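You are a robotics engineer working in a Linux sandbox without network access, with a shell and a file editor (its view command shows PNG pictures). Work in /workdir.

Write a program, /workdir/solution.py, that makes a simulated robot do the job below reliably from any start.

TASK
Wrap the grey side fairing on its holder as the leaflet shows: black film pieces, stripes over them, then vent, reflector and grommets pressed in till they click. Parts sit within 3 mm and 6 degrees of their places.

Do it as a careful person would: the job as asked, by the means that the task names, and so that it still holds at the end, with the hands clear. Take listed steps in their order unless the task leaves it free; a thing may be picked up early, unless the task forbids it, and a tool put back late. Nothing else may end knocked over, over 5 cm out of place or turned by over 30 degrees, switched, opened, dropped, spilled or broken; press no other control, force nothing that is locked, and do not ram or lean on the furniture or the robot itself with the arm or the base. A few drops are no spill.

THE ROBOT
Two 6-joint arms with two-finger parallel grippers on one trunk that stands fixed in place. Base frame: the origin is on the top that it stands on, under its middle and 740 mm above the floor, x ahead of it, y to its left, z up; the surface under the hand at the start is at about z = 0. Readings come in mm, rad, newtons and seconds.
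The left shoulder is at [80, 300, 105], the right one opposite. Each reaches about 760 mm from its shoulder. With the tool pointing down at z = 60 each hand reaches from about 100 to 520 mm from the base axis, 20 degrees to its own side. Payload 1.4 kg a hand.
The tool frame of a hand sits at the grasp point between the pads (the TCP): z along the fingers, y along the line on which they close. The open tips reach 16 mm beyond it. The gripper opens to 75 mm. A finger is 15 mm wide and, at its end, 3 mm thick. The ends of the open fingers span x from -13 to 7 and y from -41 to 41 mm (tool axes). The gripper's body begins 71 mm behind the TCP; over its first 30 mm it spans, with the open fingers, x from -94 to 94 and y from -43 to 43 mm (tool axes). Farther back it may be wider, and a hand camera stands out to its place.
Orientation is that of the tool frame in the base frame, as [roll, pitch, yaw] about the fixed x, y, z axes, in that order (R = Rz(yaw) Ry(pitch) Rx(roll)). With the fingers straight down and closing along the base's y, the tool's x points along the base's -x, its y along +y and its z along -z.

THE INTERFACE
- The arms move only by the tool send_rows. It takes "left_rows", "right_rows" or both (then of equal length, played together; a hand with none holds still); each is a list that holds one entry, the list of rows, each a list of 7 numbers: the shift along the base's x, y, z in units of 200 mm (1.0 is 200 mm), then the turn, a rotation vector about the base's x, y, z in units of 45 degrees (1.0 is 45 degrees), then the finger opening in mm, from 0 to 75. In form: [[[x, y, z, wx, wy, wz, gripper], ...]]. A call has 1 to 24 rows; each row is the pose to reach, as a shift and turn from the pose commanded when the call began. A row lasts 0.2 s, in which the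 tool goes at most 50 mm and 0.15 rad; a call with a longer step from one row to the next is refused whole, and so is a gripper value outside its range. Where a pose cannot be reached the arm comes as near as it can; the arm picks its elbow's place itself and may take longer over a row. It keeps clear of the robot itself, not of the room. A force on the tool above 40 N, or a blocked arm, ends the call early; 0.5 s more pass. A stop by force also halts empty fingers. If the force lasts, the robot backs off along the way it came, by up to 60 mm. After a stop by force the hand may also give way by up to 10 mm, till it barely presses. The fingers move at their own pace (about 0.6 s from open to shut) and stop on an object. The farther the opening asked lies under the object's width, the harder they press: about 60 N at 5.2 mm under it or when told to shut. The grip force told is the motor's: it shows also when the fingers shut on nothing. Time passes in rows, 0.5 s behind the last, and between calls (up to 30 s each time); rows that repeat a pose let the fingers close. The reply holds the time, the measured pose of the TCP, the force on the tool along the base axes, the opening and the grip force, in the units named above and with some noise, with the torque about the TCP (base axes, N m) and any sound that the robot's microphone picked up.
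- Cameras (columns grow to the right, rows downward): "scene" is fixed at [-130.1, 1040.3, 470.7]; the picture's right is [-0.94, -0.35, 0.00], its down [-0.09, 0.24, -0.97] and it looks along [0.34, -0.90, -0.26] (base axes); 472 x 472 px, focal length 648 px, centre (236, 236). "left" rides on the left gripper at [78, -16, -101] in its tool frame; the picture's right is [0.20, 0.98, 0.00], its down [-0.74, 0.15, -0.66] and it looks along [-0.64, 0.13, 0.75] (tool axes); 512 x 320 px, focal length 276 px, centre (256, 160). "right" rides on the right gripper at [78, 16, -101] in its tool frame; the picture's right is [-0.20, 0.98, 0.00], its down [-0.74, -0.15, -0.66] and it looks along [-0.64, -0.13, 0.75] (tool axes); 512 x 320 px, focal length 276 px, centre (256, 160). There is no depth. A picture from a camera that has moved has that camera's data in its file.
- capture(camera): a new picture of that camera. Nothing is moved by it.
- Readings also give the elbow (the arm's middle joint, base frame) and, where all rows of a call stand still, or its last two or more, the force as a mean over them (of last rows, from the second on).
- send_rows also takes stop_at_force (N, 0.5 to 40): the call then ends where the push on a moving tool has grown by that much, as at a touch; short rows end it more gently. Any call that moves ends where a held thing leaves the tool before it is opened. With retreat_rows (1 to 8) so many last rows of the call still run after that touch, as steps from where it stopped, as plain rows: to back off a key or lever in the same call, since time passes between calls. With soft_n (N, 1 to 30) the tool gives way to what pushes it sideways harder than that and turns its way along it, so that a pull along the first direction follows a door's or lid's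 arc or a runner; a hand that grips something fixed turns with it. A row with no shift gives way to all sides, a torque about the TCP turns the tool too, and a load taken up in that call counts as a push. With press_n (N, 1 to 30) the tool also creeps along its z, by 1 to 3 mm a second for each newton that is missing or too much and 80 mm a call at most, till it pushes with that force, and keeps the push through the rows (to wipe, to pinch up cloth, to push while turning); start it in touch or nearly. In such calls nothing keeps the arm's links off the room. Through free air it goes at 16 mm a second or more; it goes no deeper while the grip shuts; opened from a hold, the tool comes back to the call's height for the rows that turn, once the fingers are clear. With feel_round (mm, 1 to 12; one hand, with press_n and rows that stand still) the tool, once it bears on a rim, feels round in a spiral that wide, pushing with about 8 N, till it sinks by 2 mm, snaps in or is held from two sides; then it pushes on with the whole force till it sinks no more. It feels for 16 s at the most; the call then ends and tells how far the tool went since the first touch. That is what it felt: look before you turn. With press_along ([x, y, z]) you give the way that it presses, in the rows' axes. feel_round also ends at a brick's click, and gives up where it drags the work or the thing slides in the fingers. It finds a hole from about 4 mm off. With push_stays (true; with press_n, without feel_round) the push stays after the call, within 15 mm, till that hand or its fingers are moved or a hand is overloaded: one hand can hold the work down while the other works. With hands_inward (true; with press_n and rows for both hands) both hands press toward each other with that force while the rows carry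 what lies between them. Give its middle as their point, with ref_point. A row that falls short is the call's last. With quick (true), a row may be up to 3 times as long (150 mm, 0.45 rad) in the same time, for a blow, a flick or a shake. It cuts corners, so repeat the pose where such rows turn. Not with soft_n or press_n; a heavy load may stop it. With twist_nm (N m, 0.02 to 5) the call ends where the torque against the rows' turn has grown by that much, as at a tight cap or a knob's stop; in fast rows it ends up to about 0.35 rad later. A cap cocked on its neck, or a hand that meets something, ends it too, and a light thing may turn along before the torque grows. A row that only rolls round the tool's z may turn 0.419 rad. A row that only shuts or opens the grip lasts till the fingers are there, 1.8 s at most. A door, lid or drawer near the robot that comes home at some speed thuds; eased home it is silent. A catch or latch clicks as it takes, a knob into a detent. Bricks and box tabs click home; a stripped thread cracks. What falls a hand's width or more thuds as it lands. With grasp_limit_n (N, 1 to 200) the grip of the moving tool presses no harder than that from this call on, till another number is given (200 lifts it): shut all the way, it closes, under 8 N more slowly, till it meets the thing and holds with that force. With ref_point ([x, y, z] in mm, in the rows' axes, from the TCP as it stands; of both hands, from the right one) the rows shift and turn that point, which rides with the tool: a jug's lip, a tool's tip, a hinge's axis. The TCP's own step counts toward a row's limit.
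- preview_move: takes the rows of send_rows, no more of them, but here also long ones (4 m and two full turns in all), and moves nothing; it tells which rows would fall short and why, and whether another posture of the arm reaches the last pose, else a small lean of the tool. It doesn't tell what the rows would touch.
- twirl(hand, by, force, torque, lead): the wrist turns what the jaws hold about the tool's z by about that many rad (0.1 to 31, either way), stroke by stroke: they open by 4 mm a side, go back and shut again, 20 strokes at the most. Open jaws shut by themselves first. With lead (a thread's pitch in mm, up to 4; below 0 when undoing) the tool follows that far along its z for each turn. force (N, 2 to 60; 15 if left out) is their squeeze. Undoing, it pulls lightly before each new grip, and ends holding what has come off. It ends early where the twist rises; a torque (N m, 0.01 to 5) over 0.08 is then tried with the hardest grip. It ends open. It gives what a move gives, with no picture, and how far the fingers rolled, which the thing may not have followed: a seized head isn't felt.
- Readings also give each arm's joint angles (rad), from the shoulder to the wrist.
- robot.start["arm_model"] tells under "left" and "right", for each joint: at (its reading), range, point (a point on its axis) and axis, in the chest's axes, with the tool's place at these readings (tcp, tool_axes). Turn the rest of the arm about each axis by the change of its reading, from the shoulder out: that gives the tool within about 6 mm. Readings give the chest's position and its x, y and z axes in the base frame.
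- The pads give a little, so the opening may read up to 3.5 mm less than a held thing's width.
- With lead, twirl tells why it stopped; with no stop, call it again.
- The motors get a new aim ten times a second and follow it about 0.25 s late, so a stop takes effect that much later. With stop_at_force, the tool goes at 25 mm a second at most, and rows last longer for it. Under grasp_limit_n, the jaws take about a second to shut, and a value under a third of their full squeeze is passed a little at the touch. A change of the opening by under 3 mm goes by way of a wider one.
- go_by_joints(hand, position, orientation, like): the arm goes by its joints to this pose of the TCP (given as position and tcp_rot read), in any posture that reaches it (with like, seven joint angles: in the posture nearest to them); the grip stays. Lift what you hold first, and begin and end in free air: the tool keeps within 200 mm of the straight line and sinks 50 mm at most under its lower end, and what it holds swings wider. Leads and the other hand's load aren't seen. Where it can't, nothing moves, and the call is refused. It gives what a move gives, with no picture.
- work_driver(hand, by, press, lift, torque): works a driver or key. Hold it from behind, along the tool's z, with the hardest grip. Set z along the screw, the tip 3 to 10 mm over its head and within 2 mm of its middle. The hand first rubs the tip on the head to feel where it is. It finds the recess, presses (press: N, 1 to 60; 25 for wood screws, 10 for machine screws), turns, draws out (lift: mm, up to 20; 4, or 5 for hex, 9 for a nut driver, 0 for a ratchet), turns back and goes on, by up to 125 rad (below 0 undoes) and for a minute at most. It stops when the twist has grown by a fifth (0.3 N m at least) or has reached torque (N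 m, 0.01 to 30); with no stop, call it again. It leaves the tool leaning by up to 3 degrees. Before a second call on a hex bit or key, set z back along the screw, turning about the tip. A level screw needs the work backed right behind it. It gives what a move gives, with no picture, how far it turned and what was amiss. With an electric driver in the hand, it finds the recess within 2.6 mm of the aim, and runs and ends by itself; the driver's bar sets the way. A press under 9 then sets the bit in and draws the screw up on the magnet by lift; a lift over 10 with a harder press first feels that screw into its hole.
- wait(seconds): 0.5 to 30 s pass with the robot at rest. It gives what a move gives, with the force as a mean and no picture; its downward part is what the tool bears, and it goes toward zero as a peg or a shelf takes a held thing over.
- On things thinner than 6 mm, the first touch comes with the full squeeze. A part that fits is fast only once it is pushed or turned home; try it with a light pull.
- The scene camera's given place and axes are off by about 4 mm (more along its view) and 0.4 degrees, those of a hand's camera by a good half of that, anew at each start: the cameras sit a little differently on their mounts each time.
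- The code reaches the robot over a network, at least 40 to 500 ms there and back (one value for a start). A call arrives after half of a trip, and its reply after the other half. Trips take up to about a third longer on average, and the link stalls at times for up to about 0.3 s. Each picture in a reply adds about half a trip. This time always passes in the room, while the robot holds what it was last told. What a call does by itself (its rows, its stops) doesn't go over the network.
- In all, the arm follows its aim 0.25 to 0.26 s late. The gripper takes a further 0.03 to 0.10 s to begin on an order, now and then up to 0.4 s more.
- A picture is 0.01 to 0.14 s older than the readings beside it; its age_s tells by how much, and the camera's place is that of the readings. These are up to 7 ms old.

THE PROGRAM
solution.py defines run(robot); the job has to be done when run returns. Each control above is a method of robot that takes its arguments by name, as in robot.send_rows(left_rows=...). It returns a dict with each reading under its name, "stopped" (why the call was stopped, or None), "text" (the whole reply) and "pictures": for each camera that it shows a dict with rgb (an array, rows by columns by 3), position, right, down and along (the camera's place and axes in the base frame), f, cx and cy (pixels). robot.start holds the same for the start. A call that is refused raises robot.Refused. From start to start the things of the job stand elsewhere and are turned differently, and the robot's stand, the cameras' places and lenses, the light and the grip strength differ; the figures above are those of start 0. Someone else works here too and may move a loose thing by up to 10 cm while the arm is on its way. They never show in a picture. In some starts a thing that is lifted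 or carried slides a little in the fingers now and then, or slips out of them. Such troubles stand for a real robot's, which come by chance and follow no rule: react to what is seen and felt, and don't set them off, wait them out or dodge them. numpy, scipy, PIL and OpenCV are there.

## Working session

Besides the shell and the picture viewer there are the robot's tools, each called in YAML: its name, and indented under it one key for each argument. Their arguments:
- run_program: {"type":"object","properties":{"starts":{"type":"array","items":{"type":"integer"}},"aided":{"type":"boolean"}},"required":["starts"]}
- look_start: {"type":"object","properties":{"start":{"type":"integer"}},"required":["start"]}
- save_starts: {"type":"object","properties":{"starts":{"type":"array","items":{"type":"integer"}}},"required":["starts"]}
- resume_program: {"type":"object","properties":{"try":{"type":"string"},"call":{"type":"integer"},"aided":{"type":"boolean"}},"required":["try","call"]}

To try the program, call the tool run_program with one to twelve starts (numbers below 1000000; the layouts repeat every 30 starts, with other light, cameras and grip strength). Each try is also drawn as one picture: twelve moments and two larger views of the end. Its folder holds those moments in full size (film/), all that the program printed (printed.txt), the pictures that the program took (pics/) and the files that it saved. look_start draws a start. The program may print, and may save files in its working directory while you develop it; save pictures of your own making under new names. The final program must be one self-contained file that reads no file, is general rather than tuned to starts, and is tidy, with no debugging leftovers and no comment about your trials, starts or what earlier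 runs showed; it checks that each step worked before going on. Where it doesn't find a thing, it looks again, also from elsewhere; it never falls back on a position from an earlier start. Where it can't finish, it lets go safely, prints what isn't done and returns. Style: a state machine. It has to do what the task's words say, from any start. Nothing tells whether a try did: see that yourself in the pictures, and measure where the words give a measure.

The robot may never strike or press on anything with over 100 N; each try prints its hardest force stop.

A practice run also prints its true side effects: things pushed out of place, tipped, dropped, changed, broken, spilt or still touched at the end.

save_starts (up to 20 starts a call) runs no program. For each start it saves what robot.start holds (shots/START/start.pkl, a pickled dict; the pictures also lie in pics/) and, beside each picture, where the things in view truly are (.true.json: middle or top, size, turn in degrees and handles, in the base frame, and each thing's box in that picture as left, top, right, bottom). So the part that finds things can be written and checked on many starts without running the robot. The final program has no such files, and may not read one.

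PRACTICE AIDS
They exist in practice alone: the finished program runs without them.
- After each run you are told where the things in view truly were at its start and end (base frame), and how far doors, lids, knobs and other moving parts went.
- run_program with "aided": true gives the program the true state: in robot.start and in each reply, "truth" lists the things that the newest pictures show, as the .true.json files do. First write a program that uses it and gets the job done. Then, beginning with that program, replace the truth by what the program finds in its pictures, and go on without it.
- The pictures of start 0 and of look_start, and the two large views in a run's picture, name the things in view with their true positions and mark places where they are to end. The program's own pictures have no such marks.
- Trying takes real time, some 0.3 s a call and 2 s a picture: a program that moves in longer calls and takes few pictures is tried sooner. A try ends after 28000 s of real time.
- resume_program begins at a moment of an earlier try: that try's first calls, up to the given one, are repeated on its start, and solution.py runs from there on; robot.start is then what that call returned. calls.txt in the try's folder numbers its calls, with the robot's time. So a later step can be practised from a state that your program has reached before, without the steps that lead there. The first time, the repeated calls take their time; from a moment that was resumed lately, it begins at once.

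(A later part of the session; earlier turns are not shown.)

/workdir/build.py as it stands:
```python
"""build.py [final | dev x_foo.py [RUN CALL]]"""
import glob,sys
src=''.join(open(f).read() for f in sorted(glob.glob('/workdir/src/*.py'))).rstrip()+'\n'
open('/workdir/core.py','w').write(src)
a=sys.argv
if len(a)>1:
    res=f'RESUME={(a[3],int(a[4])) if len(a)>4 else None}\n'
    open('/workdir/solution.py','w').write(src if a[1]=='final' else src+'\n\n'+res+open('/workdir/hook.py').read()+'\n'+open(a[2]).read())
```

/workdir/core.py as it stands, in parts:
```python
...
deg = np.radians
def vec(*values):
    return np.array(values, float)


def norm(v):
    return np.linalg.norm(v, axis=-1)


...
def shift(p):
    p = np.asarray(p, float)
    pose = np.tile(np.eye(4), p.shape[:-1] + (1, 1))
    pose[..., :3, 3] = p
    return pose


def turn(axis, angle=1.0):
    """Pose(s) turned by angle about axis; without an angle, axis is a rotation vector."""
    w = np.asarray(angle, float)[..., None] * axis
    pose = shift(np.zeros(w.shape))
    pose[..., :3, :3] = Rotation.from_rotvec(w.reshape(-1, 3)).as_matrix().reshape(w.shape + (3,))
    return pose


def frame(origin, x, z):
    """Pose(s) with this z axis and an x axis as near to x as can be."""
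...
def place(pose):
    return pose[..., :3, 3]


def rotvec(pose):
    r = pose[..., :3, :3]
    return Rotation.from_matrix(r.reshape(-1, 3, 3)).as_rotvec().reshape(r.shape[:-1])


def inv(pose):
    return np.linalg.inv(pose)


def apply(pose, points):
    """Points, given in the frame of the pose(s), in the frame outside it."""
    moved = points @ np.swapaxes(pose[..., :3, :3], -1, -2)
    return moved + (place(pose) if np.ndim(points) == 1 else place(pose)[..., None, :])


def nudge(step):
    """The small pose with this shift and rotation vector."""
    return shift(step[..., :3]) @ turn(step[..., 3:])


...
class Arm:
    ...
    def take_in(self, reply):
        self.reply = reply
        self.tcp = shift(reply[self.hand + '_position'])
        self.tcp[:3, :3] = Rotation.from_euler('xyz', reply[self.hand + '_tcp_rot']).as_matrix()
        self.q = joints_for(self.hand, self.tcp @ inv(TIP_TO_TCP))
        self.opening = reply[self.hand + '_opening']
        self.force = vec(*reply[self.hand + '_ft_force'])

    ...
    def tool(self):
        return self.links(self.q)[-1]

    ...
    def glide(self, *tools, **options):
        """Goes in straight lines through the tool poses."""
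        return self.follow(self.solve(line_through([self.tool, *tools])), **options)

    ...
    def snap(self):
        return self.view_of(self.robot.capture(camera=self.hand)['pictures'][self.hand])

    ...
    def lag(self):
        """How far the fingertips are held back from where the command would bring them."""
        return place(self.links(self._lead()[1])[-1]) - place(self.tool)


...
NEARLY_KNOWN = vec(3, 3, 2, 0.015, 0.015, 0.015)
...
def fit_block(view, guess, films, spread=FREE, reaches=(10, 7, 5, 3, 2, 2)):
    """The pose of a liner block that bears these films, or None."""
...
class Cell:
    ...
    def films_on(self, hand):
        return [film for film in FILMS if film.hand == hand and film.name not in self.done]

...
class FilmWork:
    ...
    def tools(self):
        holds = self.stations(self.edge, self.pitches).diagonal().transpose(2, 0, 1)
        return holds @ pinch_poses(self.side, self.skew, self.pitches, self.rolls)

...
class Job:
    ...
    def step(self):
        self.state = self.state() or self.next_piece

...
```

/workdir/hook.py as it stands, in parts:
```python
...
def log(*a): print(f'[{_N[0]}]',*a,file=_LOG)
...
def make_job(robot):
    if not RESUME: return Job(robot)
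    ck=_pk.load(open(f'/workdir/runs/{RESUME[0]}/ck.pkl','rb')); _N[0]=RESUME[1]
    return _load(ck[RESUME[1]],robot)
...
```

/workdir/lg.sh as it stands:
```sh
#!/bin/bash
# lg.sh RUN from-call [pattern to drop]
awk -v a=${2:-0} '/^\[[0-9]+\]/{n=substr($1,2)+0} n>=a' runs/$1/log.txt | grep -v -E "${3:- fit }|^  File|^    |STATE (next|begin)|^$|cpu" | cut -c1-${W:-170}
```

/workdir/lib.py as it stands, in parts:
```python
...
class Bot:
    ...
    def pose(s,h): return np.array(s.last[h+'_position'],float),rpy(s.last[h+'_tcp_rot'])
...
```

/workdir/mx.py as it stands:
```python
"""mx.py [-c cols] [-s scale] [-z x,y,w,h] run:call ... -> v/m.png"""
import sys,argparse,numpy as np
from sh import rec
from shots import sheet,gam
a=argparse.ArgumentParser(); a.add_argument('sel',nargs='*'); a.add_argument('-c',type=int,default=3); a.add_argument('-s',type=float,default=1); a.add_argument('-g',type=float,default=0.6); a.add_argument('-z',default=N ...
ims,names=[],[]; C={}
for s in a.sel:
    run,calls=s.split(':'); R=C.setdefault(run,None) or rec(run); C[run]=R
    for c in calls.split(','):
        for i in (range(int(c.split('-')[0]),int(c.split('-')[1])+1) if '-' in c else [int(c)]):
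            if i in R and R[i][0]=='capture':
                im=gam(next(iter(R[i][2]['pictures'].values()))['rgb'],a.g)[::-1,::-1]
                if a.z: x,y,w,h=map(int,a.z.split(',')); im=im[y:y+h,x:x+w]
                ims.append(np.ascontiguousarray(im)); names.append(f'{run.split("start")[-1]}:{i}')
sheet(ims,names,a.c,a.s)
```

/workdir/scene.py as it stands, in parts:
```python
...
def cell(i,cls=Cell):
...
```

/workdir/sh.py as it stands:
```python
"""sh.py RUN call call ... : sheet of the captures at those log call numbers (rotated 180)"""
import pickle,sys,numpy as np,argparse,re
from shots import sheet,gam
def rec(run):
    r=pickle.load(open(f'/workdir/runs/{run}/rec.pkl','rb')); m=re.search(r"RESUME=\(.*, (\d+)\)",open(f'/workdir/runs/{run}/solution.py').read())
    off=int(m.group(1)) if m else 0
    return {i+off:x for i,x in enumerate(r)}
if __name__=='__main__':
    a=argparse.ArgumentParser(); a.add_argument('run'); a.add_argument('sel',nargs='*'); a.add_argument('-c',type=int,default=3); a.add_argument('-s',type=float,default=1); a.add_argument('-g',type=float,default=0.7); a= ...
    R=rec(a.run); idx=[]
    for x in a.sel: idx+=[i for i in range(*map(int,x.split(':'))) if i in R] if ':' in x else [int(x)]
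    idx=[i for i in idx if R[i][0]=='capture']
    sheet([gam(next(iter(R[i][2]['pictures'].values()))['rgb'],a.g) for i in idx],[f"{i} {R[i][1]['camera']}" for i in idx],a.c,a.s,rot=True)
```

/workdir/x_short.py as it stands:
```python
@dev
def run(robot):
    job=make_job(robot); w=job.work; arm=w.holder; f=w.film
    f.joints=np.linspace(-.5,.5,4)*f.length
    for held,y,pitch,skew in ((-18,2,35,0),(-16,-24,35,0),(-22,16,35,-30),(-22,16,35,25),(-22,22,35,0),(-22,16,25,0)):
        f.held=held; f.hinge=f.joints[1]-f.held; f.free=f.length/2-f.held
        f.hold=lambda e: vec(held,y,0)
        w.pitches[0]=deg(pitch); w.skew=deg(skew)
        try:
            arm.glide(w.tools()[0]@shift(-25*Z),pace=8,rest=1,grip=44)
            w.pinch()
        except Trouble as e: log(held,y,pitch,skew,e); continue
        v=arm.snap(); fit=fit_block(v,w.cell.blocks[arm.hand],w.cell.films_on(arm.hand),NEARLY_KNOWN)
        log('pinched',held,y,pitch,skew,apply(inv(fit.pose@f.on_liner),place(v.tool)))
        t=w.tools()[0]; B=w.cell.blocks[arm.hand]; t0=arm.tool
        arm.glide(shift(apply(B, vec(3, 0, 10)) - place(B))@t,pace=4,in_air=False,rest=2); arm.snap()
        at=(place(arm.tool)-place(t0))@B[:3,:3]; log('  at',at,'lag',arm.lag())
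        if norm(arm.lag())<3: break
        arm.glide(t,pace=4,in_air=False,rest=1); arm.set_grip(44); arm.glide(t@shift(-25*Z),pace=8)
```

resume_program:
  try: "035_start73"
  call: 116

```text
start 73: the program ran to its end; ended at 287 s after 47 calls; force stops 0; side effects: wp tail is still touched; picture: runs/039_start73/film.png
truly, at the start (base frame, mm): long black film piece middle [407.0, -217.0, 70.0], turned 177.0 degrees; teal vinyl stripe middle [366.0, -372.0, 70.0], turned 177.0 degrees; tapered black film piece middle [400.0, 248.0, 70.0], turned 4.0 degrees; red vinyl stripe middle [352.0, 406.0, 70.0], turned 4.0 degrees; pointed black film piece middle [356.0, 330.0, 70.0], turned 4.0 degrees; short black film piece middle [350.0, -295.0, 70.0], turned 177.0 degrees; black vent grille middle [149.0, 255.0, 10.0], turned 45.0 degrees; orange reflector middle [535.0, 70.0, 10.0], turned -136.0 degrees; rubber grommet middle [248.0, 195.0, 9.0], turned 51.0 degrees; rubber grommet middle [430.0, 86.0, 9.0], turned 29.0 degrees; rubber grommet middle [522.0, -113.0, 9.0], turned 31.0 degrees; liner block middle [426.0, 327.0, 35.0], turned -86.0 degrees; liner block middle [427.0, -291.0, 35.0], turned -93.0 degrees; orange felt squeegee middle [262.0, -289.0, 5.0], turned -61.0 degrees; stepped side panel middle [394.0, -470.0, 64.0], turned -90.0 degrees; stepped side panel middle [394.0, -515.0, 64.0], turned -90.0 degrees
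truly, at the end (base frame, mm): long black film piece middle [398.0, -218.0, 70.0], turned 178.0 degrees; teal vinyl stripe middle [361.0, -374.0, 70.0], turned 178.0 degrees; tapered black film piece middle [401.0, 248.0, 70.0], turned 4.0 degrees; red vinyl stripe middle [353.0, 406.0, 70.0], turned 4.0 degrees; short black film piece middle [347.0, -298.0, 82.0], turned 178.0 degrees; orange reflector middle [535.0, 70.0, 10.0], turned -136.0 degrees; orange felt squeegee middle [262.0, -289.0, 5.0], turned -61.0 degrees; liner block middle [421.0, -292.0, 35.0], turned -92.0 degrees; stepped side panel middle [394.0, -470.0, 64.0], turned -90.0 degrees; liner block middle [426.0, 327.0, 35.0], turned -86.0 degrees; stepped side panel middle [394.0, -515.0, 64.0], turned -90.0 degrees; slotted rack middle [385.0, -515.0, 9.0], turned -90.0 degrees; teal header sign middle [385.0, -560.0, 40.0], turned 0.0 degrees; fittings board middle [475.0, 20.0, 8.0], turned -90.0 degrees; cross screwdriver middle [300.0, 728.0, 15.0], turned 0.0 degrees; teal vinyl roll middle [711.0, -358.0, 153.0], turned -120.0 degrees
```

```bash
cd /workdir; r=$(ls runs | tail -1); W=150 ./lg.sh $r 0 ' fit |STATE|see_bl'; python3 mx.py -c 6 -s 1 -z 130,70,250,230 $r:116-260
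```

```text
[125] pinched -18 2 35 0 [-16.84   1.2    4.59]
[127]   at [0.46 0.13 0.71] lag [ 1.74 -0.52  7.09]
[137] pinched -16 -24 35 0 [-15.84 -24.72   4.18]
[139]   at [0.24 0.51 0.83] lag [1.74 0.04 5.06]
[142] -22 16 35 -30 a pose is out of reach of the right arm
[149] pinched -22 16 35 25 [-20.53  15.25   7.39]
[151]   at [0.48 0.82 1.16] lag [ 2.39 -0.78  7.13]
[161] pinched -22 22 35 0 [-19.82  22.62   6.65]
[163]   at [3.78 0.32 8.43] lag [-1.47 -0.2  -0.92]
```

View /workdir/v/m.png

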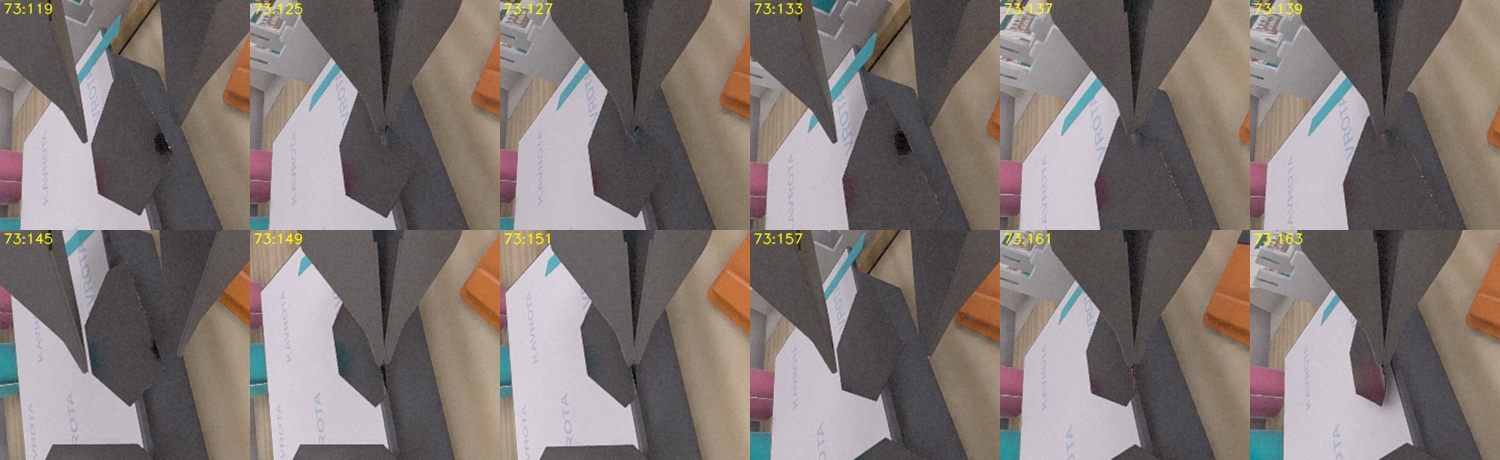

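```bash
cd /workdir; sed -i 's/for held,y,pitch,skew in .*/for held,y,pitch,skew in ((-22,23,35,0),(-22,27,35,0),(-20,29,35,0)):/; s/if norm(arm.lag())<3: break/if norm(arm.lag())<3: arm.glide(shift(apply(B, vec(25, 0, 55)) - place(B))@t,pace=6,rest=2); arm.snap(); break/' x_short.py; python3 build.py dev x_short.py 035_start73 116
```

```text
(no output)
```

resume_program:
  try: "035_start73"
  call: 116

```text
start 73: the program ran to its end; ended at 270 s after 36 calls; force stops 0; side effects: none; picture: runs/040_start73/film.png
truly, at the start (base frame, mm): long black film piece middle [407.0, -217.0, 70.0], turned 177.0 degrees; teal vinyl stripe middle [366.0, -372.0, 70.0], turned 177.0 degrees; tapered black film piece middle [400.0, 248.0, 70.0], turned 4.0 degrees; red vinyl stripe middle [352.0, 406.0, 70.0], turned 4.0 degrees; pointed black film piece middle [356.0, 330.0, 70.0], turned 4.0 degrees; short black film piece middle [350.0, -295.0, 70.0], turned 177.0 degrees; black vent grille middle [149.0, 255.0, 10.0], turned 45.0 degrees; orange reflector middle [535.0, 70.0, 10.0], turned -136.0 degrees; rubber grommet middle [248.0, 195.0, 9.0], turned 51.0 degrees; rubber grommet middle [430.0, 86.0, 9.0], turned 29.0 degrees; rubber grommet middle [522.0, -113.0, 9.0], turned 31.0 degrees; liner block middle [426.0, 327.0, 35.0], turned -86.0 degrees; liner block middle [427.0, -291.0, 35.0], turned -93.0 degrees; orange felt squeegee middle [262.0, -289.0, 5.0], turned -61.0 degrees; stepped side panel middle [394.0, -470.0, 64.0], turned -90.0 degrees; stepped side panel middle [394.0, -515.0, 64.0], turned -90.0 degrees
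truly, at the end (base frame, mm): long black film piece middle [402.0, -217.0, 70.0], turned 177.0 degrees; teal vinyl stripe middle [363.0, -372.0, 70.0], turned 177.0 degrees; tapered black film piece middle [401.0, 248.0, 70.0], turned 4.0 degrees; red vinyl stripe middle [353.0, 406.0, 70.0], turned 4.0 degrees; short black film piece middle [346.0, -295.0, 70.0], turned 177.0 degrees; orange reflector middle [535.0, 70.0, 10.0], turned -136.0 degrees; rubber grommet middle [430.0, 86.0, 9.0], turned 29.0 degrees; orange felt squeegee middle [262.0, -289.0, 5.0], turned -61.0 degrees; liner block middle [424.0, -291.0, 35.0], turned -93.0 degrees; liner block middle [426.0, 327.0, 35.0], turned -86.0 degrees; stepped side panel middle [394.0, -470.0, 64.0], turned -90.0 degrees; stepped side panel middle [394.0, -515.0, 64.0], turned -90.0 degrees; slotted rack middle [385.0, -515.0, 9.0], turned -90.0 degrees; grey side fairing middle [317.0, 8.0, 27.0], turned -90.0 degrees; teal header sign middle [385.0, -560.0, 40.0], turned 0.0 degrees; fittings board middle [475.0, 20.0, 8.0], turned -90.0 degrees
```

```bash
cd /workdir; r=$(ls runs | tail -1); W=150 ./lg.sh $r 0 ' fit |STATE|see_bl'; python3 mx.py -c 6 -s 1 -z 130,70,250,230 $r:116-260
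```

```text
[123] pinched -22 23 35 0 [-20.01  21.93   6.9 ]
[125]   at [0.13 0.38 0.96] lag [ 1.87 -0.57  5.63]
[135] pinched -22 27 35 0 [-20.14  26.62   6.94]
[137]   at [ 0.43 -0.87  0.95] lag [1.26 0.38 5.55]
[147] pinched -20 29 35 0 [-18.43  28.96   5.84]
[149]   at [ 0.6  -0.44  1.05] lag [ 1.24 -0.21  5.58]
```

View /workdir/v/m.png

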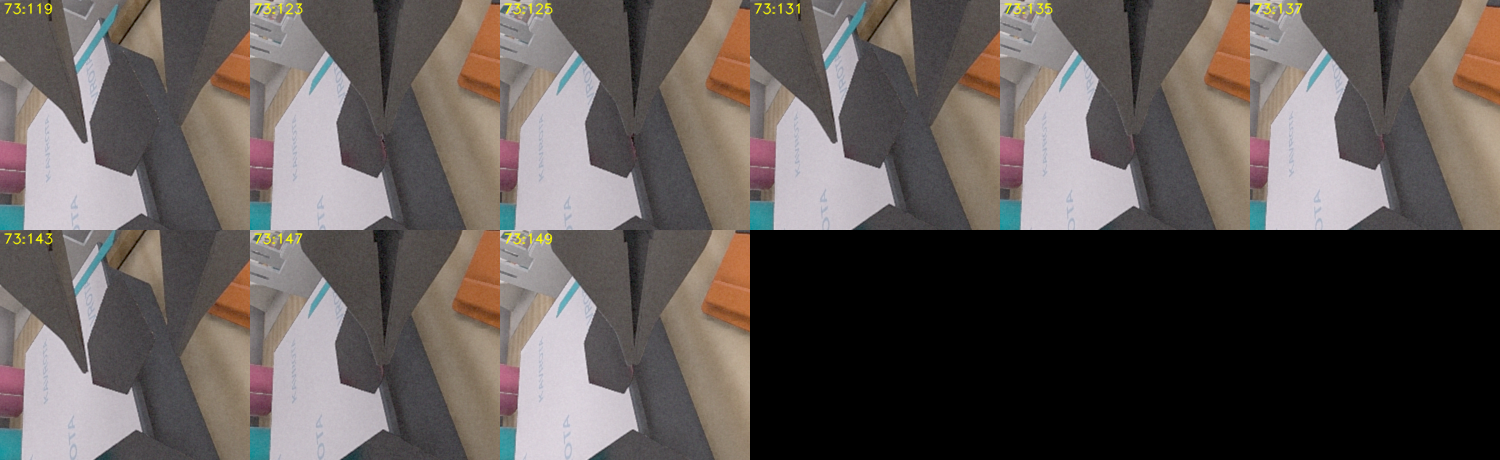

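```bash
cd /workdir; cat > x_short.py <<'E'
@dev
def run(robot):
    job=make_job(robot); w=job.work; arm=w.holder; f=w.film
    job.step(); t=w.tools()[0]; B=w.cell.blocks[arm.hand]; t0=arm.tool
    tab=B@f.on_liner
    def say(what):
        log(what,'at',(place(arm.tool)-place(t0))@B[:3,:3],'lag',arm.lag()@B[:3,:3],'turn',np.degrees(rotvec(arm.tool@inv(t0)))@B[:3,:3]); return norm(arm.lag())<3
    up=shift(apply(B, vec(3, 0, 13)) - place(B))
    arm.glide(up@t,pace=4,in_air=False,rest=2); say('up')
    for k in range(3):
        arm.take_in(robot.wait(seconds=4))
        if say('wait'): return arm.snap()
    def about(axis,a): c=shift(place(t))@frame(np.zeros(3),B[:3,0],Z); return c@turn(axis,deg(a))@inv(c)
    for name,axis,a in (('pitch',Y,6),('pitch',Y,12),('pitch',Y,-6),('roll',X,6),('roll',X,-6),('yaw',Z,5),('yaw',Z,-5),('roll',X,12)):
        arm.glide(up@about(axis,a)@t,pace=6,in_air=False,rest=2)
        if say(f'{name} {a}'): return arm.snap()
E
python3 build.py dev x_short.py 035_start73 116
```

```text
(no output)
```

resume_program:
  try: "035_start73"
  call: 116

```text
start 73: the program ran to its end; ended at 259 s after 15 calls; force stops 0; side effects: wp tail is still touched; picture: runs/041_start73/film.png
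truly, at the start (base frame, mm): long black film piece middle [407.0, -217.0, 70.0], turned 177.0 degrees; teal vinyl stripe middle [366.0, -372.0, 70.0], turned 177.0 degrees; tapered black film piece middle [400.0, 248.0, 70.0], turned 4.0 degrees; red vinyl stripe middle [352.0, 406.0, 70.0], turned 4.0 degrees; pointed black film piece middle [356.0, 330.0, 70.0], turned 4.0 degrees; short black film piece middle [350.0, -295.0, 70.0], turned 177.0 degrees; black vent grille middle [149.0, 255.0, 10.0], turned 45.0 degrees; orange reflector middle [535.0, 70.0, 10.0], turned -136.0 degrees; rubber grommet middle [248.0, 195.0, 9.0], turned 51.0 degrees; rubber grommet middle [430.0, 86.0, 9.0], turned 29.0 degrees; rubber grommet middle [522.0, -113.0, 9.0], turned 31.0 degrees; liner block middle [426.0, 327.0, 35.0], turned -86.0 degrees; liner block middle [427.0, -291.0, 35.0], turned -93.0 degrees; orange felt squeegee middle [262.0, -289.0, 5.0], turned -61.0 degrees; stepped side panel middle [394.0, -470.0, 64.0], turned -90.0 degrees; stepped side panel middle [394.0, -515.0, 64.0], turned -90.0 degrees
truly, at the end (base frame, mm): long black film piece middle [404.0, -217.0, 70.0], turned 177.0 degrees; teal vinyl stripe middle [363.0, -372.0, 70.0], turned 177.0 degrees; tapered black film piece middle [401.0, 248.0, 70.0], turned 4.0 degrees; red vinyl stripe middle [353.0, 406.0, 70.0], turned 4.0 degrees; short black film piece middle [353.0, -295.0, 86.0], turned 178.0 degrees; black vent grille middle [149.0, 255.0, 10.0], turned 45.0 degrees; orange reflector middle [535.0, 70.0, 10.0], turned -136.0 degrees; orange felt squeegee middle [262.0, -289.0, 5.0], turned -61.0 degrees; liner block middle [424.0, -291.0, 35.0], turned -93.0 degrees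; stepped side panel middle [394.0, -470.0, 64.0], turned -90.0 degrees; liner block middle [426.0, 327.0, 35.0], turned -86.0 degrees; stepped side panel middle [394.0, -515.0, 64.0], turned -90.0 degrees; slotted rack middle [385.0, -515.0, 9.0], turned -90.0 degrees; grey side fairing middle [317.0, 8.0, 27.0], turned -90.0 degrees; fittings board middle [475.0, 20.0, 8.0], turned -90.0 degrees; cross screwdriver middle [300.0, 728.0, 15.0], turned 0.0 degrees
```

```bash
cd /workdir; r=$(ls runs | tail -1); W=150 ./lg.sh $r 0 ' fit |STATE|see_bl'
```

```text
[122] up at [0.3  0.51 1.07] lag [0.99 0.42 6.94] turn [ 0.44  1.78 -0.21]
[123] wait at [0.2  0.5  1.07] lag [1.09 0.39 6.94] turn [ 0.44  1.78 -0.21]
[124] wait at [0.2  0.5  1.07] lag [1.09 0.39 6.94] turn [ 0.44  1.78 -0.21]
[125] wait at [0.1  0.5  1.07] lag [1.19 0.36 6.94] turn [ 0.44  1.78 -0.21]
[126] pitch 6 at [ 0.38 -0.34  1.58] lag [0.77 0.74 6.12] turn [ 0.17  7.9  -0.16]
[127] pitch 12 at [0.88 0.41 2.43] lag [0.37 0.08 5.39] turn [ 0.28 13.63 -0.13]
[128] pitch -6 at [-2.29  0.08  0.71] lag [ 2.94 -0.2   6.23] turn [ 0.65 -3.39 -0.25]
[129] roll 6 at [-1.7  -0.6   2.07] lag [1.92 0.66 4.64] turn [ 5.83  2.   -0.1 ]
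[130] roll -6 at [1.96 1.19 9.46] lag [-0.69 -0.03  0.28] turn [-5.38  0.37 -0.26]
```

```bash
cd /workdir; cat > x_short.py <<'E'
@dev
def run(robot):
    job=make_job(robot); w=job.work; arm=w.holder; f=w.film
    f.joints=np.linspace(-.5,.5,4)*f.length; f.held=-17.5; f.hinge=f.joints[1]-f.held; f.free=f.length/2-f.held
    w.pitches[0]=deg(PITCH)
    job.step(); t=w.tools()[0]; B=w.cell.blocks[arm.hand]; t0=arm.tool
    v=arm.snap(); fit=fit_block(v,B,w.cell.films_on(arm.hand),NEARLY_KNOWN); log('pinched',apply(inv(fit.pose@f.on_liner),place(v.tool)))
    def say(what):
        log(what,'at',(place(arm.tool)-place(t0))@B[:3,:3],'lag',arm.lag()@B[:3,:3],'turn',np.degrees(rotvec(arm.tool@inv(t0)))@B[:3,:3]); return norm(arm.lag())<3
    for z in np.arange(5,22,2):
        arm.glide(shift(B[:3,:3]@vec(AHEAD*z,0,z))@t,pace=4,in_air=False,rest=1)
        if say(z) and z>6: break
    arm.snap(); arm.glide(shift(B[:3,:3]@vec(25,0,55))@t,pace=6,rest=1); arm.snap()
PITCH,AHEAD=60,0.2
E
python3 build.py dev x_short.py 035_start73 116
```

```text
(no output)
```

resume_program:
  try: "035_start73"
  call: 116

```text
start 73: the program ran to its end; ended at 253 s after 18 calls; force stops 0; side effects: wp tail is still touched; picture: runs/042_start73/film.png
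truly, at the start (base frame, mm): long black film piece middle [407.0, -217.0, 70.0], turned 177.0 degrees; teal vinyl stripe middle [366.0, -372.0, 70.0], turned 177.0 degrees; tapered black film piece middle [400.0, 248.0, 70.0], turned 4.0 degrees; red vinyl stripe middle [352.0, 406.0, 70.0], turned 4.0 degrees; pointed black film piece middle [356.0, 330.0, 70.0], turned 4.0 degrees; short black film piece middle [350.0, -295.0, 70.0], turned 177.0 degrees; black vent grille middle [149.0, 255.0, 10.0], turned 45.0 degrees; orange reflector middle [535.0, 70.0, 10.0], turned -136.0 degrees; rubber grommet middle [248.0, 195.0, 9.0], turned 51.0 degrees; rubber grommet middle [430.0, 86.0, 9.0], turned 29.0 degrees; rubber grommet middle [522.0, -113.0, 9.0], turned 31.0 degrees; liner block middle [426.0, 327.0, 35.0], turned -86.0 degrees; liner block middle [427.0, -291.0, 35.0], turned -93.0 degrees; orange felt squeegee middle [262.0, -289.0, 5.0], turned -61.0 degrees; stepped side panel middle [394.0, -470.0, 64.0], turned -90.0 degrees; stepped side panel middle [394.0, -515.0, 64.0], turned -90.0 degrees
truly, at the end (base frame, mm): long black film piece middle [412.0, -218.0, 89.0], turned 177.0 degrees; teal vinyl stripe middle [373.0, -374.0, 95.0], turned 177.0 degrees; tapered black film piece middle [401.0, 248.0, 70.0], turned 4.0 degrees; red vinyl stripe middle [353.0, 406.0, 70.0], turned 4.0 degrees; pointed black film piece middle [315.0, 105.0, 34.0], turned -89.0 degrees; short black film piece middle [361.0, -297.0, 108.0], turned 177.0 degrees; rubber grommet middle [248.0, 195.0, 9.0], turned 51.0 degrees; rubber grommet middle [430.0, 86.0, 9.0], turned 29.0 degrees; liner block middle [426.0, -292.0, 49.0], turned -93.0 degrees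; orange felt squeegee middle [262.0, -289.0, 5.0], turned -61.0 degrees; stepped side panel middle [394.0, -470.0, 64.0], turned -90.0 degrees; liner block middle [426.0, 327.0, 35.0], turned -86.0 degrees; stepped side panel middle [394.0, -515.0, 64.0], turned -90.0 degrees; slotted rack middle [385.0, -515.0, 9.0], turned -90.0 degrees; teal header sign middle [385.0, -560.0, 40.0], turned 0.0 degrees; grey side fairing middle [317.0, 8.0, 27.0], turned -90.0 degrees
```

```bash
cd /workdir; r=$(ls runs | tail -1); W=150 ./lg.sh $r 0 ' fit |STATE|see_bl'; sed -i 's/^PITCH,AHEAD=.*/PITCH,AHEAD=35,-0.3/' x_short.py; python3 build.py dev x_short.py 035_start73 116
```

```text
[122] pinched [-14.02  17.53   6.47]
[123] 5 at [ 0.26 -0.77  0.06] lag [-0.11  0.04  4.25] turn [ 0.07  0.17 -0.12]
[124] 7 at [0.31 0.16 0.24] lag [-0.06 -0.01  4.43] turn [-0.01  0.97  0.13]
[125] 9 at [ 0.43 -0.35  0.49] lag [0.5  0.03 7.76] turn [-0.03  1.2  -0.1 ]
[126] 11 at [-0.37 -0.81  0.77] lag [1.69 0.04 9.51] turn [-0.02  1.49 -0.09]
[127] 13 at [-1.93  0.08  0.93] lag [ 3.48  0.01 11.32] turn [-0.03  2.17  0.15]
[128] 15 at [-4.43 -0.45  0.97] lag [ 5.5   0.93 12.8 ] turn [-0.13  2.9  -0.18]
[129] 17 at [-5.83 -1.05  1.21] lag [ 6.76  0.79 14.21] turn [-0.18  3.42 -0.17]
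[130] 19 at [-6.71 -0.64  1.6 ] lag [ 9.39  0.89 16.62] turn [-0.3   3.76  0.07]
[131] 21 at [-6.9  -1.42  2.97] lag [10.16  1.17 17.32] turn [-0.31  4.04 -0.21]
```

resume_program:
  try: "035_start73"
  call: 116

```text
start 73: the program ran to its end; ended at 250 s after 18 calls; force stops 0; side effects: wp tail is still touched; picture: runs/043_start73/film.png
truly, at the start (base frame, mm): long black film piece middle [407.0, -217.0, 70.0], turned 177.0 degrees; teal vinyl stripe middle [366.0, -372.0, 70.0], turned 177.0 degrees; tapered black film piece middle [400.0, 248.0, 70.0], turned 4.0 degrees; red vinyl stripe middle [352.0, 406.0, 70.0], turned 4.0 degrees; pointed black film piece middle [356.0, 330.0, 70.0], turned 4.0 degrees; short black film piece middle [350.0, -295.0, 70.0], turned 177.0 degrees; black vent grille middle [149.0, 255.0, 10.0], turned 45.0 degrees; orange reflector middle [535.0, 70.0, 10.0], turned -136.0 degrees; rubber grommet middle [248.0, 195.0, 9.0], turned 51.0 degrees; rubber grommet middle [430.0, 86.0, 9.0], turned 29.0 degrees; rubber grommet middle [522.0, -113.0, 9.0], turned 31.0 degrees; liner block middle [426.0, 327.0, 35.0], turned -86.0 degrees; liner block middle [427.0, -291.0, 35.0], turned -93.0 degrees; orange felt squeegee middle [262.0, -289.0, 5.0], turned -61.0 degrees; stepped side panel middle [394.0, -470.0, 64.0], turned -90.0 degrees; stepped side panel middle [394.0, -515.0, 64.0], turned -90.0 degrees
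truly, at the end (base frame, mm): long black film piece middle [402.0, -217.0, 73.0], turned 177.0 degrees; teal vinyl stripe middle [361.0, -372.0, 75.0], turned 177.0 degrees; tapered black film piece middle [401.0, 248.0, 70.0], turned 4.0 degrees; red vinyl stripe middle [353.0, 406.0, 70.0], turned 4.0 degrees; pointed black film piece middle [315.0, 105.0, 34.0], turned -89.0 degrees; short black film piece middle [348.0, -295.0, 81.0], turned 177.0 degrees; black vent grille middle [149.0, 255.0, 10.0], turned 45.0 degrees; orange reflector middle [535.0, 70.0, 10.0], turned -136.0 degrees; rubber grommet middle [248.0, 195.0, 9.0], turned 51.0 degrees; orange felt squeegee middle [262.0, -289.0, 5.0], turned -61.0 degrees; liner block middle [421.0, -291.0, 38.0], turned -93.0 degrees; stepped side panel middle [394.0, -470.0, 64.0], turned -90.0 degrees; liner block middle [426.0, 327.0, 35.0], turned -86.0 degrees; stepped side panel middle [394.0, -515.0, 64.0], turned -90.0 degrees; slotted rack middle [385.0, -515.0, 9.0], turned -90.0 degrees; grey side fairing middle [317.0, 8.0, 27.0], turned -90.0 degrees
```

```bash
cd /workdir; r=$(ls runs | tail -1); q=$(ls runs | tail -2 | head -1); W=150 ./lg.sh $r 0 ' fit |STATE|see_bl'; python3 mx.py -c 4 -s 1 -z 130,70,250,230 $q:119-260 $r:119-260
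```

```text
[122] pinched [-16.78  17.36   4.66]
[123] 5 at [-0.59 -0.34  0.72] lag [-1.35  0.72  3.11] turn [0.02 0.4  0.  ]
[124] 7 at [-3.04 -0.75  0.74] lag [0.59 0.47 5.09] turn [0.05 0.86 0.  ]
[125] 9 at [-5.2   0.54  0.87] lag [0.97 1.63 5.76] turn [-0.01  1.31  0.12]
[126] 11 at [-6.68 -0.21  0.71] lag [1.87 0.68 7.62] turn [-0.02  1.6   0.12]
[127] 13 at [-7.81 -0.08  1.16] lag [2.58 0.55 9.42] turn [ 0.04  1.88 -0.11]
[128] 15 at [-8.54  0.52  1.29] lag [ 2.61 -0.05 11.16] turn [0.18 2.28 0.11]
[129] 17 at [-11.15  -0.84   1.35] lag [ 4.68 -0.16 12.9 ] turn [0.12 2.91 0.01]
[130] 19 at [-12.07   0.39   1.82] lag [ 5.89  0.31 16.  ] turn [0.2  3.25 0.17]
[131] 21 at [-12.92  -0.1    1.71] lag [ 6.26  0.48 18.23] turn [ 0.28  3.59 -0.12]
```

View /workdir/v/m.png

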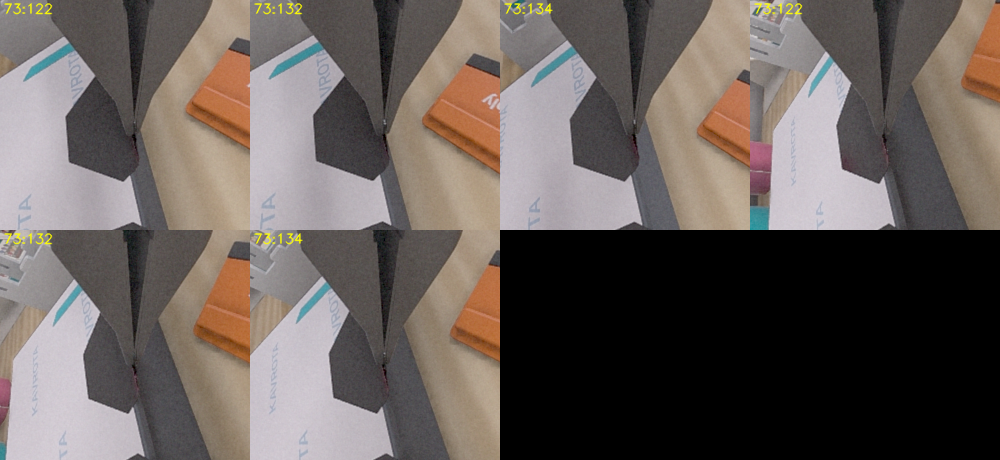

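```bash
cd /workdir; cat > x_short.py <<'E'
@dev
def run(robot):
    job=make_job(robot); w=job.work; arm=w.holder; f=w.film
    f.joints=np.linspace(-.5,.5,4)*f.length; f.held=-18.5; f.hinge=f.joints[1]-f.held; f.free=f.length/2-f.held
    w.pitches[0]=deg(35)
    job.step(); t=w.tools()[0]; B=w.cell.blocks[arm.hand]; t0=arm.tool
    def say(what):
        log(what,'at',(place(arm.tool)-place(t0))@B[:3,:3],'lag',arm.lag()@B[:3,:3],'turn',np.degrees(rotvec(arm.tool@inv(t0)))@B[:3,:3]); return (place(arm.tool)-place(t0))[2]>4.5
    c=shift(place(t))@frame(np.zeros(3),B[:3,0],Z)
    for s in STEPS:
        arm.glide(c@nudge(vec(*s)*(1,1,1,deg(1),deg(1),deg(1)))@inv(c)@t,pace=6,in_air=False,rest=1)
        if say(s): break
    arm.snap(); arm.glide(shift(B[:3,:3]@vec(25,0,40))@t,pace=6,rest=1); arm.snap()
STEPS=[(x,0,9,0,0,0) for x in (3,6,9,12,15,18)]+[(x,0,x,0,0,0) for x in (12,15,18)]
E
python3 build.py dev x_short.py 035_start73 116
```

```text
(no output)
```

resume_program:
  try: "035_start73"
  call: 116

```text
start 73: the program ran to its end; ended at 248 s after 17 calls; force stops 0; side effects: wp tail is still touched; picture: runs/044_start73/film.png
truly, at the start (base frame, mm): long black film piece middle [407.0, -217.0, 70.0], turned 177.0 degrees; teal vinyl stripe middle [366.0, -372.0, 70.0], turned 177.0 degrees; tapered black film piece middle [400.0, 248.0, 70.0], turned 4.0 degrees; red vinyl stripe middle [352.0, 406.0, 70.0], turned 4.0 degrees; pointed black film piece middle [356.0, 330.0, 70.0], turned 4.0 degrees; short black film piece middle [350.0, -295.0, 70.0], turned 177.0 degrees; black vent grille middle [149.0, 255.0, 10.0], turned 45.0 degrees; orange reflector middle [535.0, 70.0, 10.0], turned -136.0 degrees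; rubber grommet middle [248.0, 195.0, 9.0], turned 51.0 degrees; rubber grommet middle [430.0, 86.0, 9.0], turned 29.0 degrees; rubber grommet middle [522.0, -113.0, 9.0], turned 31.0 degrees; liner block middle [426.0, 327.0, 35.0], turned -86.0 degrees; liner block middle [427.0, -291.0, 35.0], turned -93.0 degrees; orange felt squeegee middle [262.0, -289.0, 5.0], turned -61.0 degrees; stepped side panel middle [394.0, -470.0, 64.0], turned -90.0 degrees; stepped side panel middle [394.0, -515.0, 64.0], turned -90.0 degrees
truly, at the end (base frame, mm): long black film piece middle [411.0, -217.0, 70.0], turned 177.0 degrees; teal vinyl stripe middle [370.0, -372.0, 70.0], turned 177.0 degrees; tapered black film piece middle [401.0, 248.0, 70.0], turned 4.0 degrees; red vinyl stripe middle [353.0, 406.0, 70.0], turned 4.0 degrees; short black film piece middle [357.0, -295.0, 75.0], turned 177.0 degrees; black vent grille middle [149.0, 255.0, 10.0], turned 45.0 degrees; orange reflector middle [535.0, 70.0, 10.0], turned -136.0 degrees; rubber grommet middle [248.0, 195.0, 9.0], turned 51.0 degrees; orange felt squeegee middle [262.0, -289.0, 5.0], turned -61.0 degrees; liner block middle [432.0, -291.0, 35.0], turned -93.0 degrees; stepped side panel middle [394.0, -470.0, 64.0], turned -90.0 degrees; liner block middle [426.0, 327.0, 35.0], turned -86.0 degrees; stepped side panel middle [394.0, -515.0, 64.0], turned -90.0 degrees; slotted rack middle [385.0, -515.0, 9.0], turned -90.0 degrees; grey side fairing middle [317.0, 8.0, 27.0], turned -90.0 degrees; fittings board middle [475.0, 20.0, 8.0], turned -90.0 degrees
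```

```bash
cd /workdir; r=$(ls runs | tail -1); W=150 ./lg.sh $r 0 ' fit |STATE|see_bl'; sed -i 's/^STEPS=.*/STEPS=[(4,0,9,r,0,0) for r in (0,-3,-6,-9,-12,6,-12,12,-16)]/' x_short.py; python3 build.py dev x_short.py 035_start73 116
```

```text
[122] (3, 0, 9, 0, 0, 0) at [0.19 0.45 0.65] lag [ 1.29 -0.09  3.85] turn [ 0.28  1.55 -0.31]
[123] (6, 0, 9, 0, 0, 0) at [ 0.08  0.   -0.62] lag [ 5.41 -0.53  7.81] turn [ 0.23  1.95 -0.3 ]
[124] (9, 0, 9, 0, 0, 0) at [ 1.09  0.91 -2.16] lag [ 7.49 -0.93  9.26] turn [ 0.25  2.64 -0.36]
[125] (12, 0, 9, 0, 0, 0) at [ 2.21  0.4  -2.17] lag [ 9.22 -0.81  9.54] turn [ 0.49  2.81 -0.26]
[126] (15, 0, 9, 0, 0, 0) at [ 6.61  1.17 -1.21] lag [ 7.93 -1.71  8.45] turn [ 0.6   2.71 -0.04]
[127] (18, 0, 9, 0, 0, 0) at [ 9.97  1.18 -0.98] lag [ 7.43 -1.72  8.01] turn [0.25 2.54 0.16]
[128] (12, 0, 12, 0, 0, 0) at [7.13 0.27 1.09] lag [ 3.35 -0.76  7.78] turn [ 0.39  2.36 -0.14]
[129] (15, 0, 15, 0, 0, 0) at [7.78 0.65 0.78] lag [ 6.73 -1.02 12.43] turn [ 0.35  2.71 -0.13]
[130] (18, 0, 18, 0, 0, 0) at [9.35 0.71 0.95] lag [ 8.07 -1.24 13.51] turn [ 0.33  3.57 -0.01]
```

resume_program:
  try: "035_start73"
  call: 116

```text
start 73: the program ran to its end; ended at 248 s after 15 calls; force stops 0; side effects: wp tail is still touched; picture: runs/045_start73/film.png
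truly, at the start (base frame, mm): long black film piece middle [407.0, -217.0, 70.0], turned 177.0 degrees; teal vinyl stripe middle [366.0, -372.0, 70.0], turned 177.0 degrees; tapered black film piece middle [400.0, 248.0, 70.0], turned 4.0 degrees; red vinyl stripe middle [352.0, 406.0, 70.0], turned 4.0 degrees; pointed black film piece middle [356.0, 330.0, 70.0], turned 4.0 degrees; short black film piece middle [350.0, -295.0, 70.0], turned 177.0 degrees; black vent grille middle [149.0, 255.0, 10.0], turned 45.0 degrees; orange reflector middle [535.0, 70.0, 10.0], turned -136.0 degrees; rubber grommet middle [248.0, 195.0, 9.0], turned 51.0 degrees; rubber grommet middle [430.0, 86.0, 9.0], turned 29.0 degrees; rubber grommet middle [522.0, -113.0, 9.0], turned 31.0 degrees; liner block middle [426.0, 327.0, 35.0], turned -86.0 degrees; liner block middle [427.0, -291.0, 35.0], turned -93.0 degrees; orange felt squeegee middle [262.0, -289.0, 5.0], turned -61.0 degrees; stepped side panel middle [394.0, -470.0, 64.0], turned -90.0 degrees; stepped side panel middle [394.0, -515.0, 64.0], turned -90.0 degrees
truly, at the end (base frame, mm): long black film piece middle [407.0, -217.0, 70.0], turned 177.0 degrees; teal vinyl stripe middle [366.0, -372.0, 70.0], turned 177.0 degrees; tapered black film piece middle [401.0, 248.0, 70.0], turned 4.0 degrees; red vinyl stripe middle [353.0, 406.0, 70.0], turned 4.0 degrees; pointed black film piece middle [315.0, 105.0, 34.0], turned -89.0 degrees; short black film piece middle [376.0, -297.0, 116.0], turned 176.0 degrees; black vent grille middle [149.0, 255.0, 10.0], turned 45.0 degrees; rubber grommet middle [248.0, 195.0, 9.0], turned 51.0 degrees; liner block middle [427.0, -291.0, 35.0], turned -93.0 degrees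; orange felt squeegee middle [262.0, -289.0, 5.0], turned -61.0 degrees; stepped side panel middle [394.0, -470.0, 64.0], turned -90.0 degrees; liner block middle [426.0, 327.0, 35.0], turned -86.0 degrees; stepped side panel middle [394.0, -515.0, 64.0], turned -90.0 degrees; slotted rack middle [385.0, -515.0, 9.0], turned -90.0 degrees; grey side fairing middle [317.0, 8.0, 27.0], turned -90.0 degrees; fittings board middle [475.0, 20.0, 8.0], turned -90.0 degrees
```

```bash
cd /workdir; r=$(ls runs | tail -1); q=$(ls runs | tail -2 | head -1); W=150 ./lg.sh $r 0 ' fit |STATE|see_bl'; python3 mx.py -c 4 -s 1 -z 130,70,250,230 $q:119-260 $r:119-260
```

```text
[122] (4, 0, 9, 0, 0, 0) at [0.1  0.89 0.01] lag [ 2.44 -0.18  5.03] turn [0.16 1.84 0.11]
[123] (4, 0, 9, -3, 0, 0) at [0.45 0.31 0.75] lag [ 3.19 -0.32  6.46] turn [-1.91  1.71 -0.55]
[124] (4, 0, 9, -6, 0, 0) at [0.52 0.67 0.41] lag [ 3.09 -0.69  6.4 ] turn [-3.95  1.87 -1.04]
[125] (4, 0, 9, -9, 0, 0) at [0.45 0.28 0.42] lag [ 3.21 -0.28  6.95] turn [-6.54  1.8  -1.36]
[126] (4, 0, 9, -12, 0, 0) at [0.41 0.46 0.32] lag [ 3.1  -0.51  5.17] turn [-9.55  2.17 -1.4 ]
[127] (4, 0, 9, 6, 0, 0) at [-0.3  -0.34  1.99] lag [3.62 0.38 4.05] turn [ 5.5   1.55 -0.01]
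[128] (4, 0, 9, -12, 0, 0) at [4.02 1.03 9.09] lag [-0.   -0.84 -0.49] turn [-11.6    0.14   0.1 ]
```

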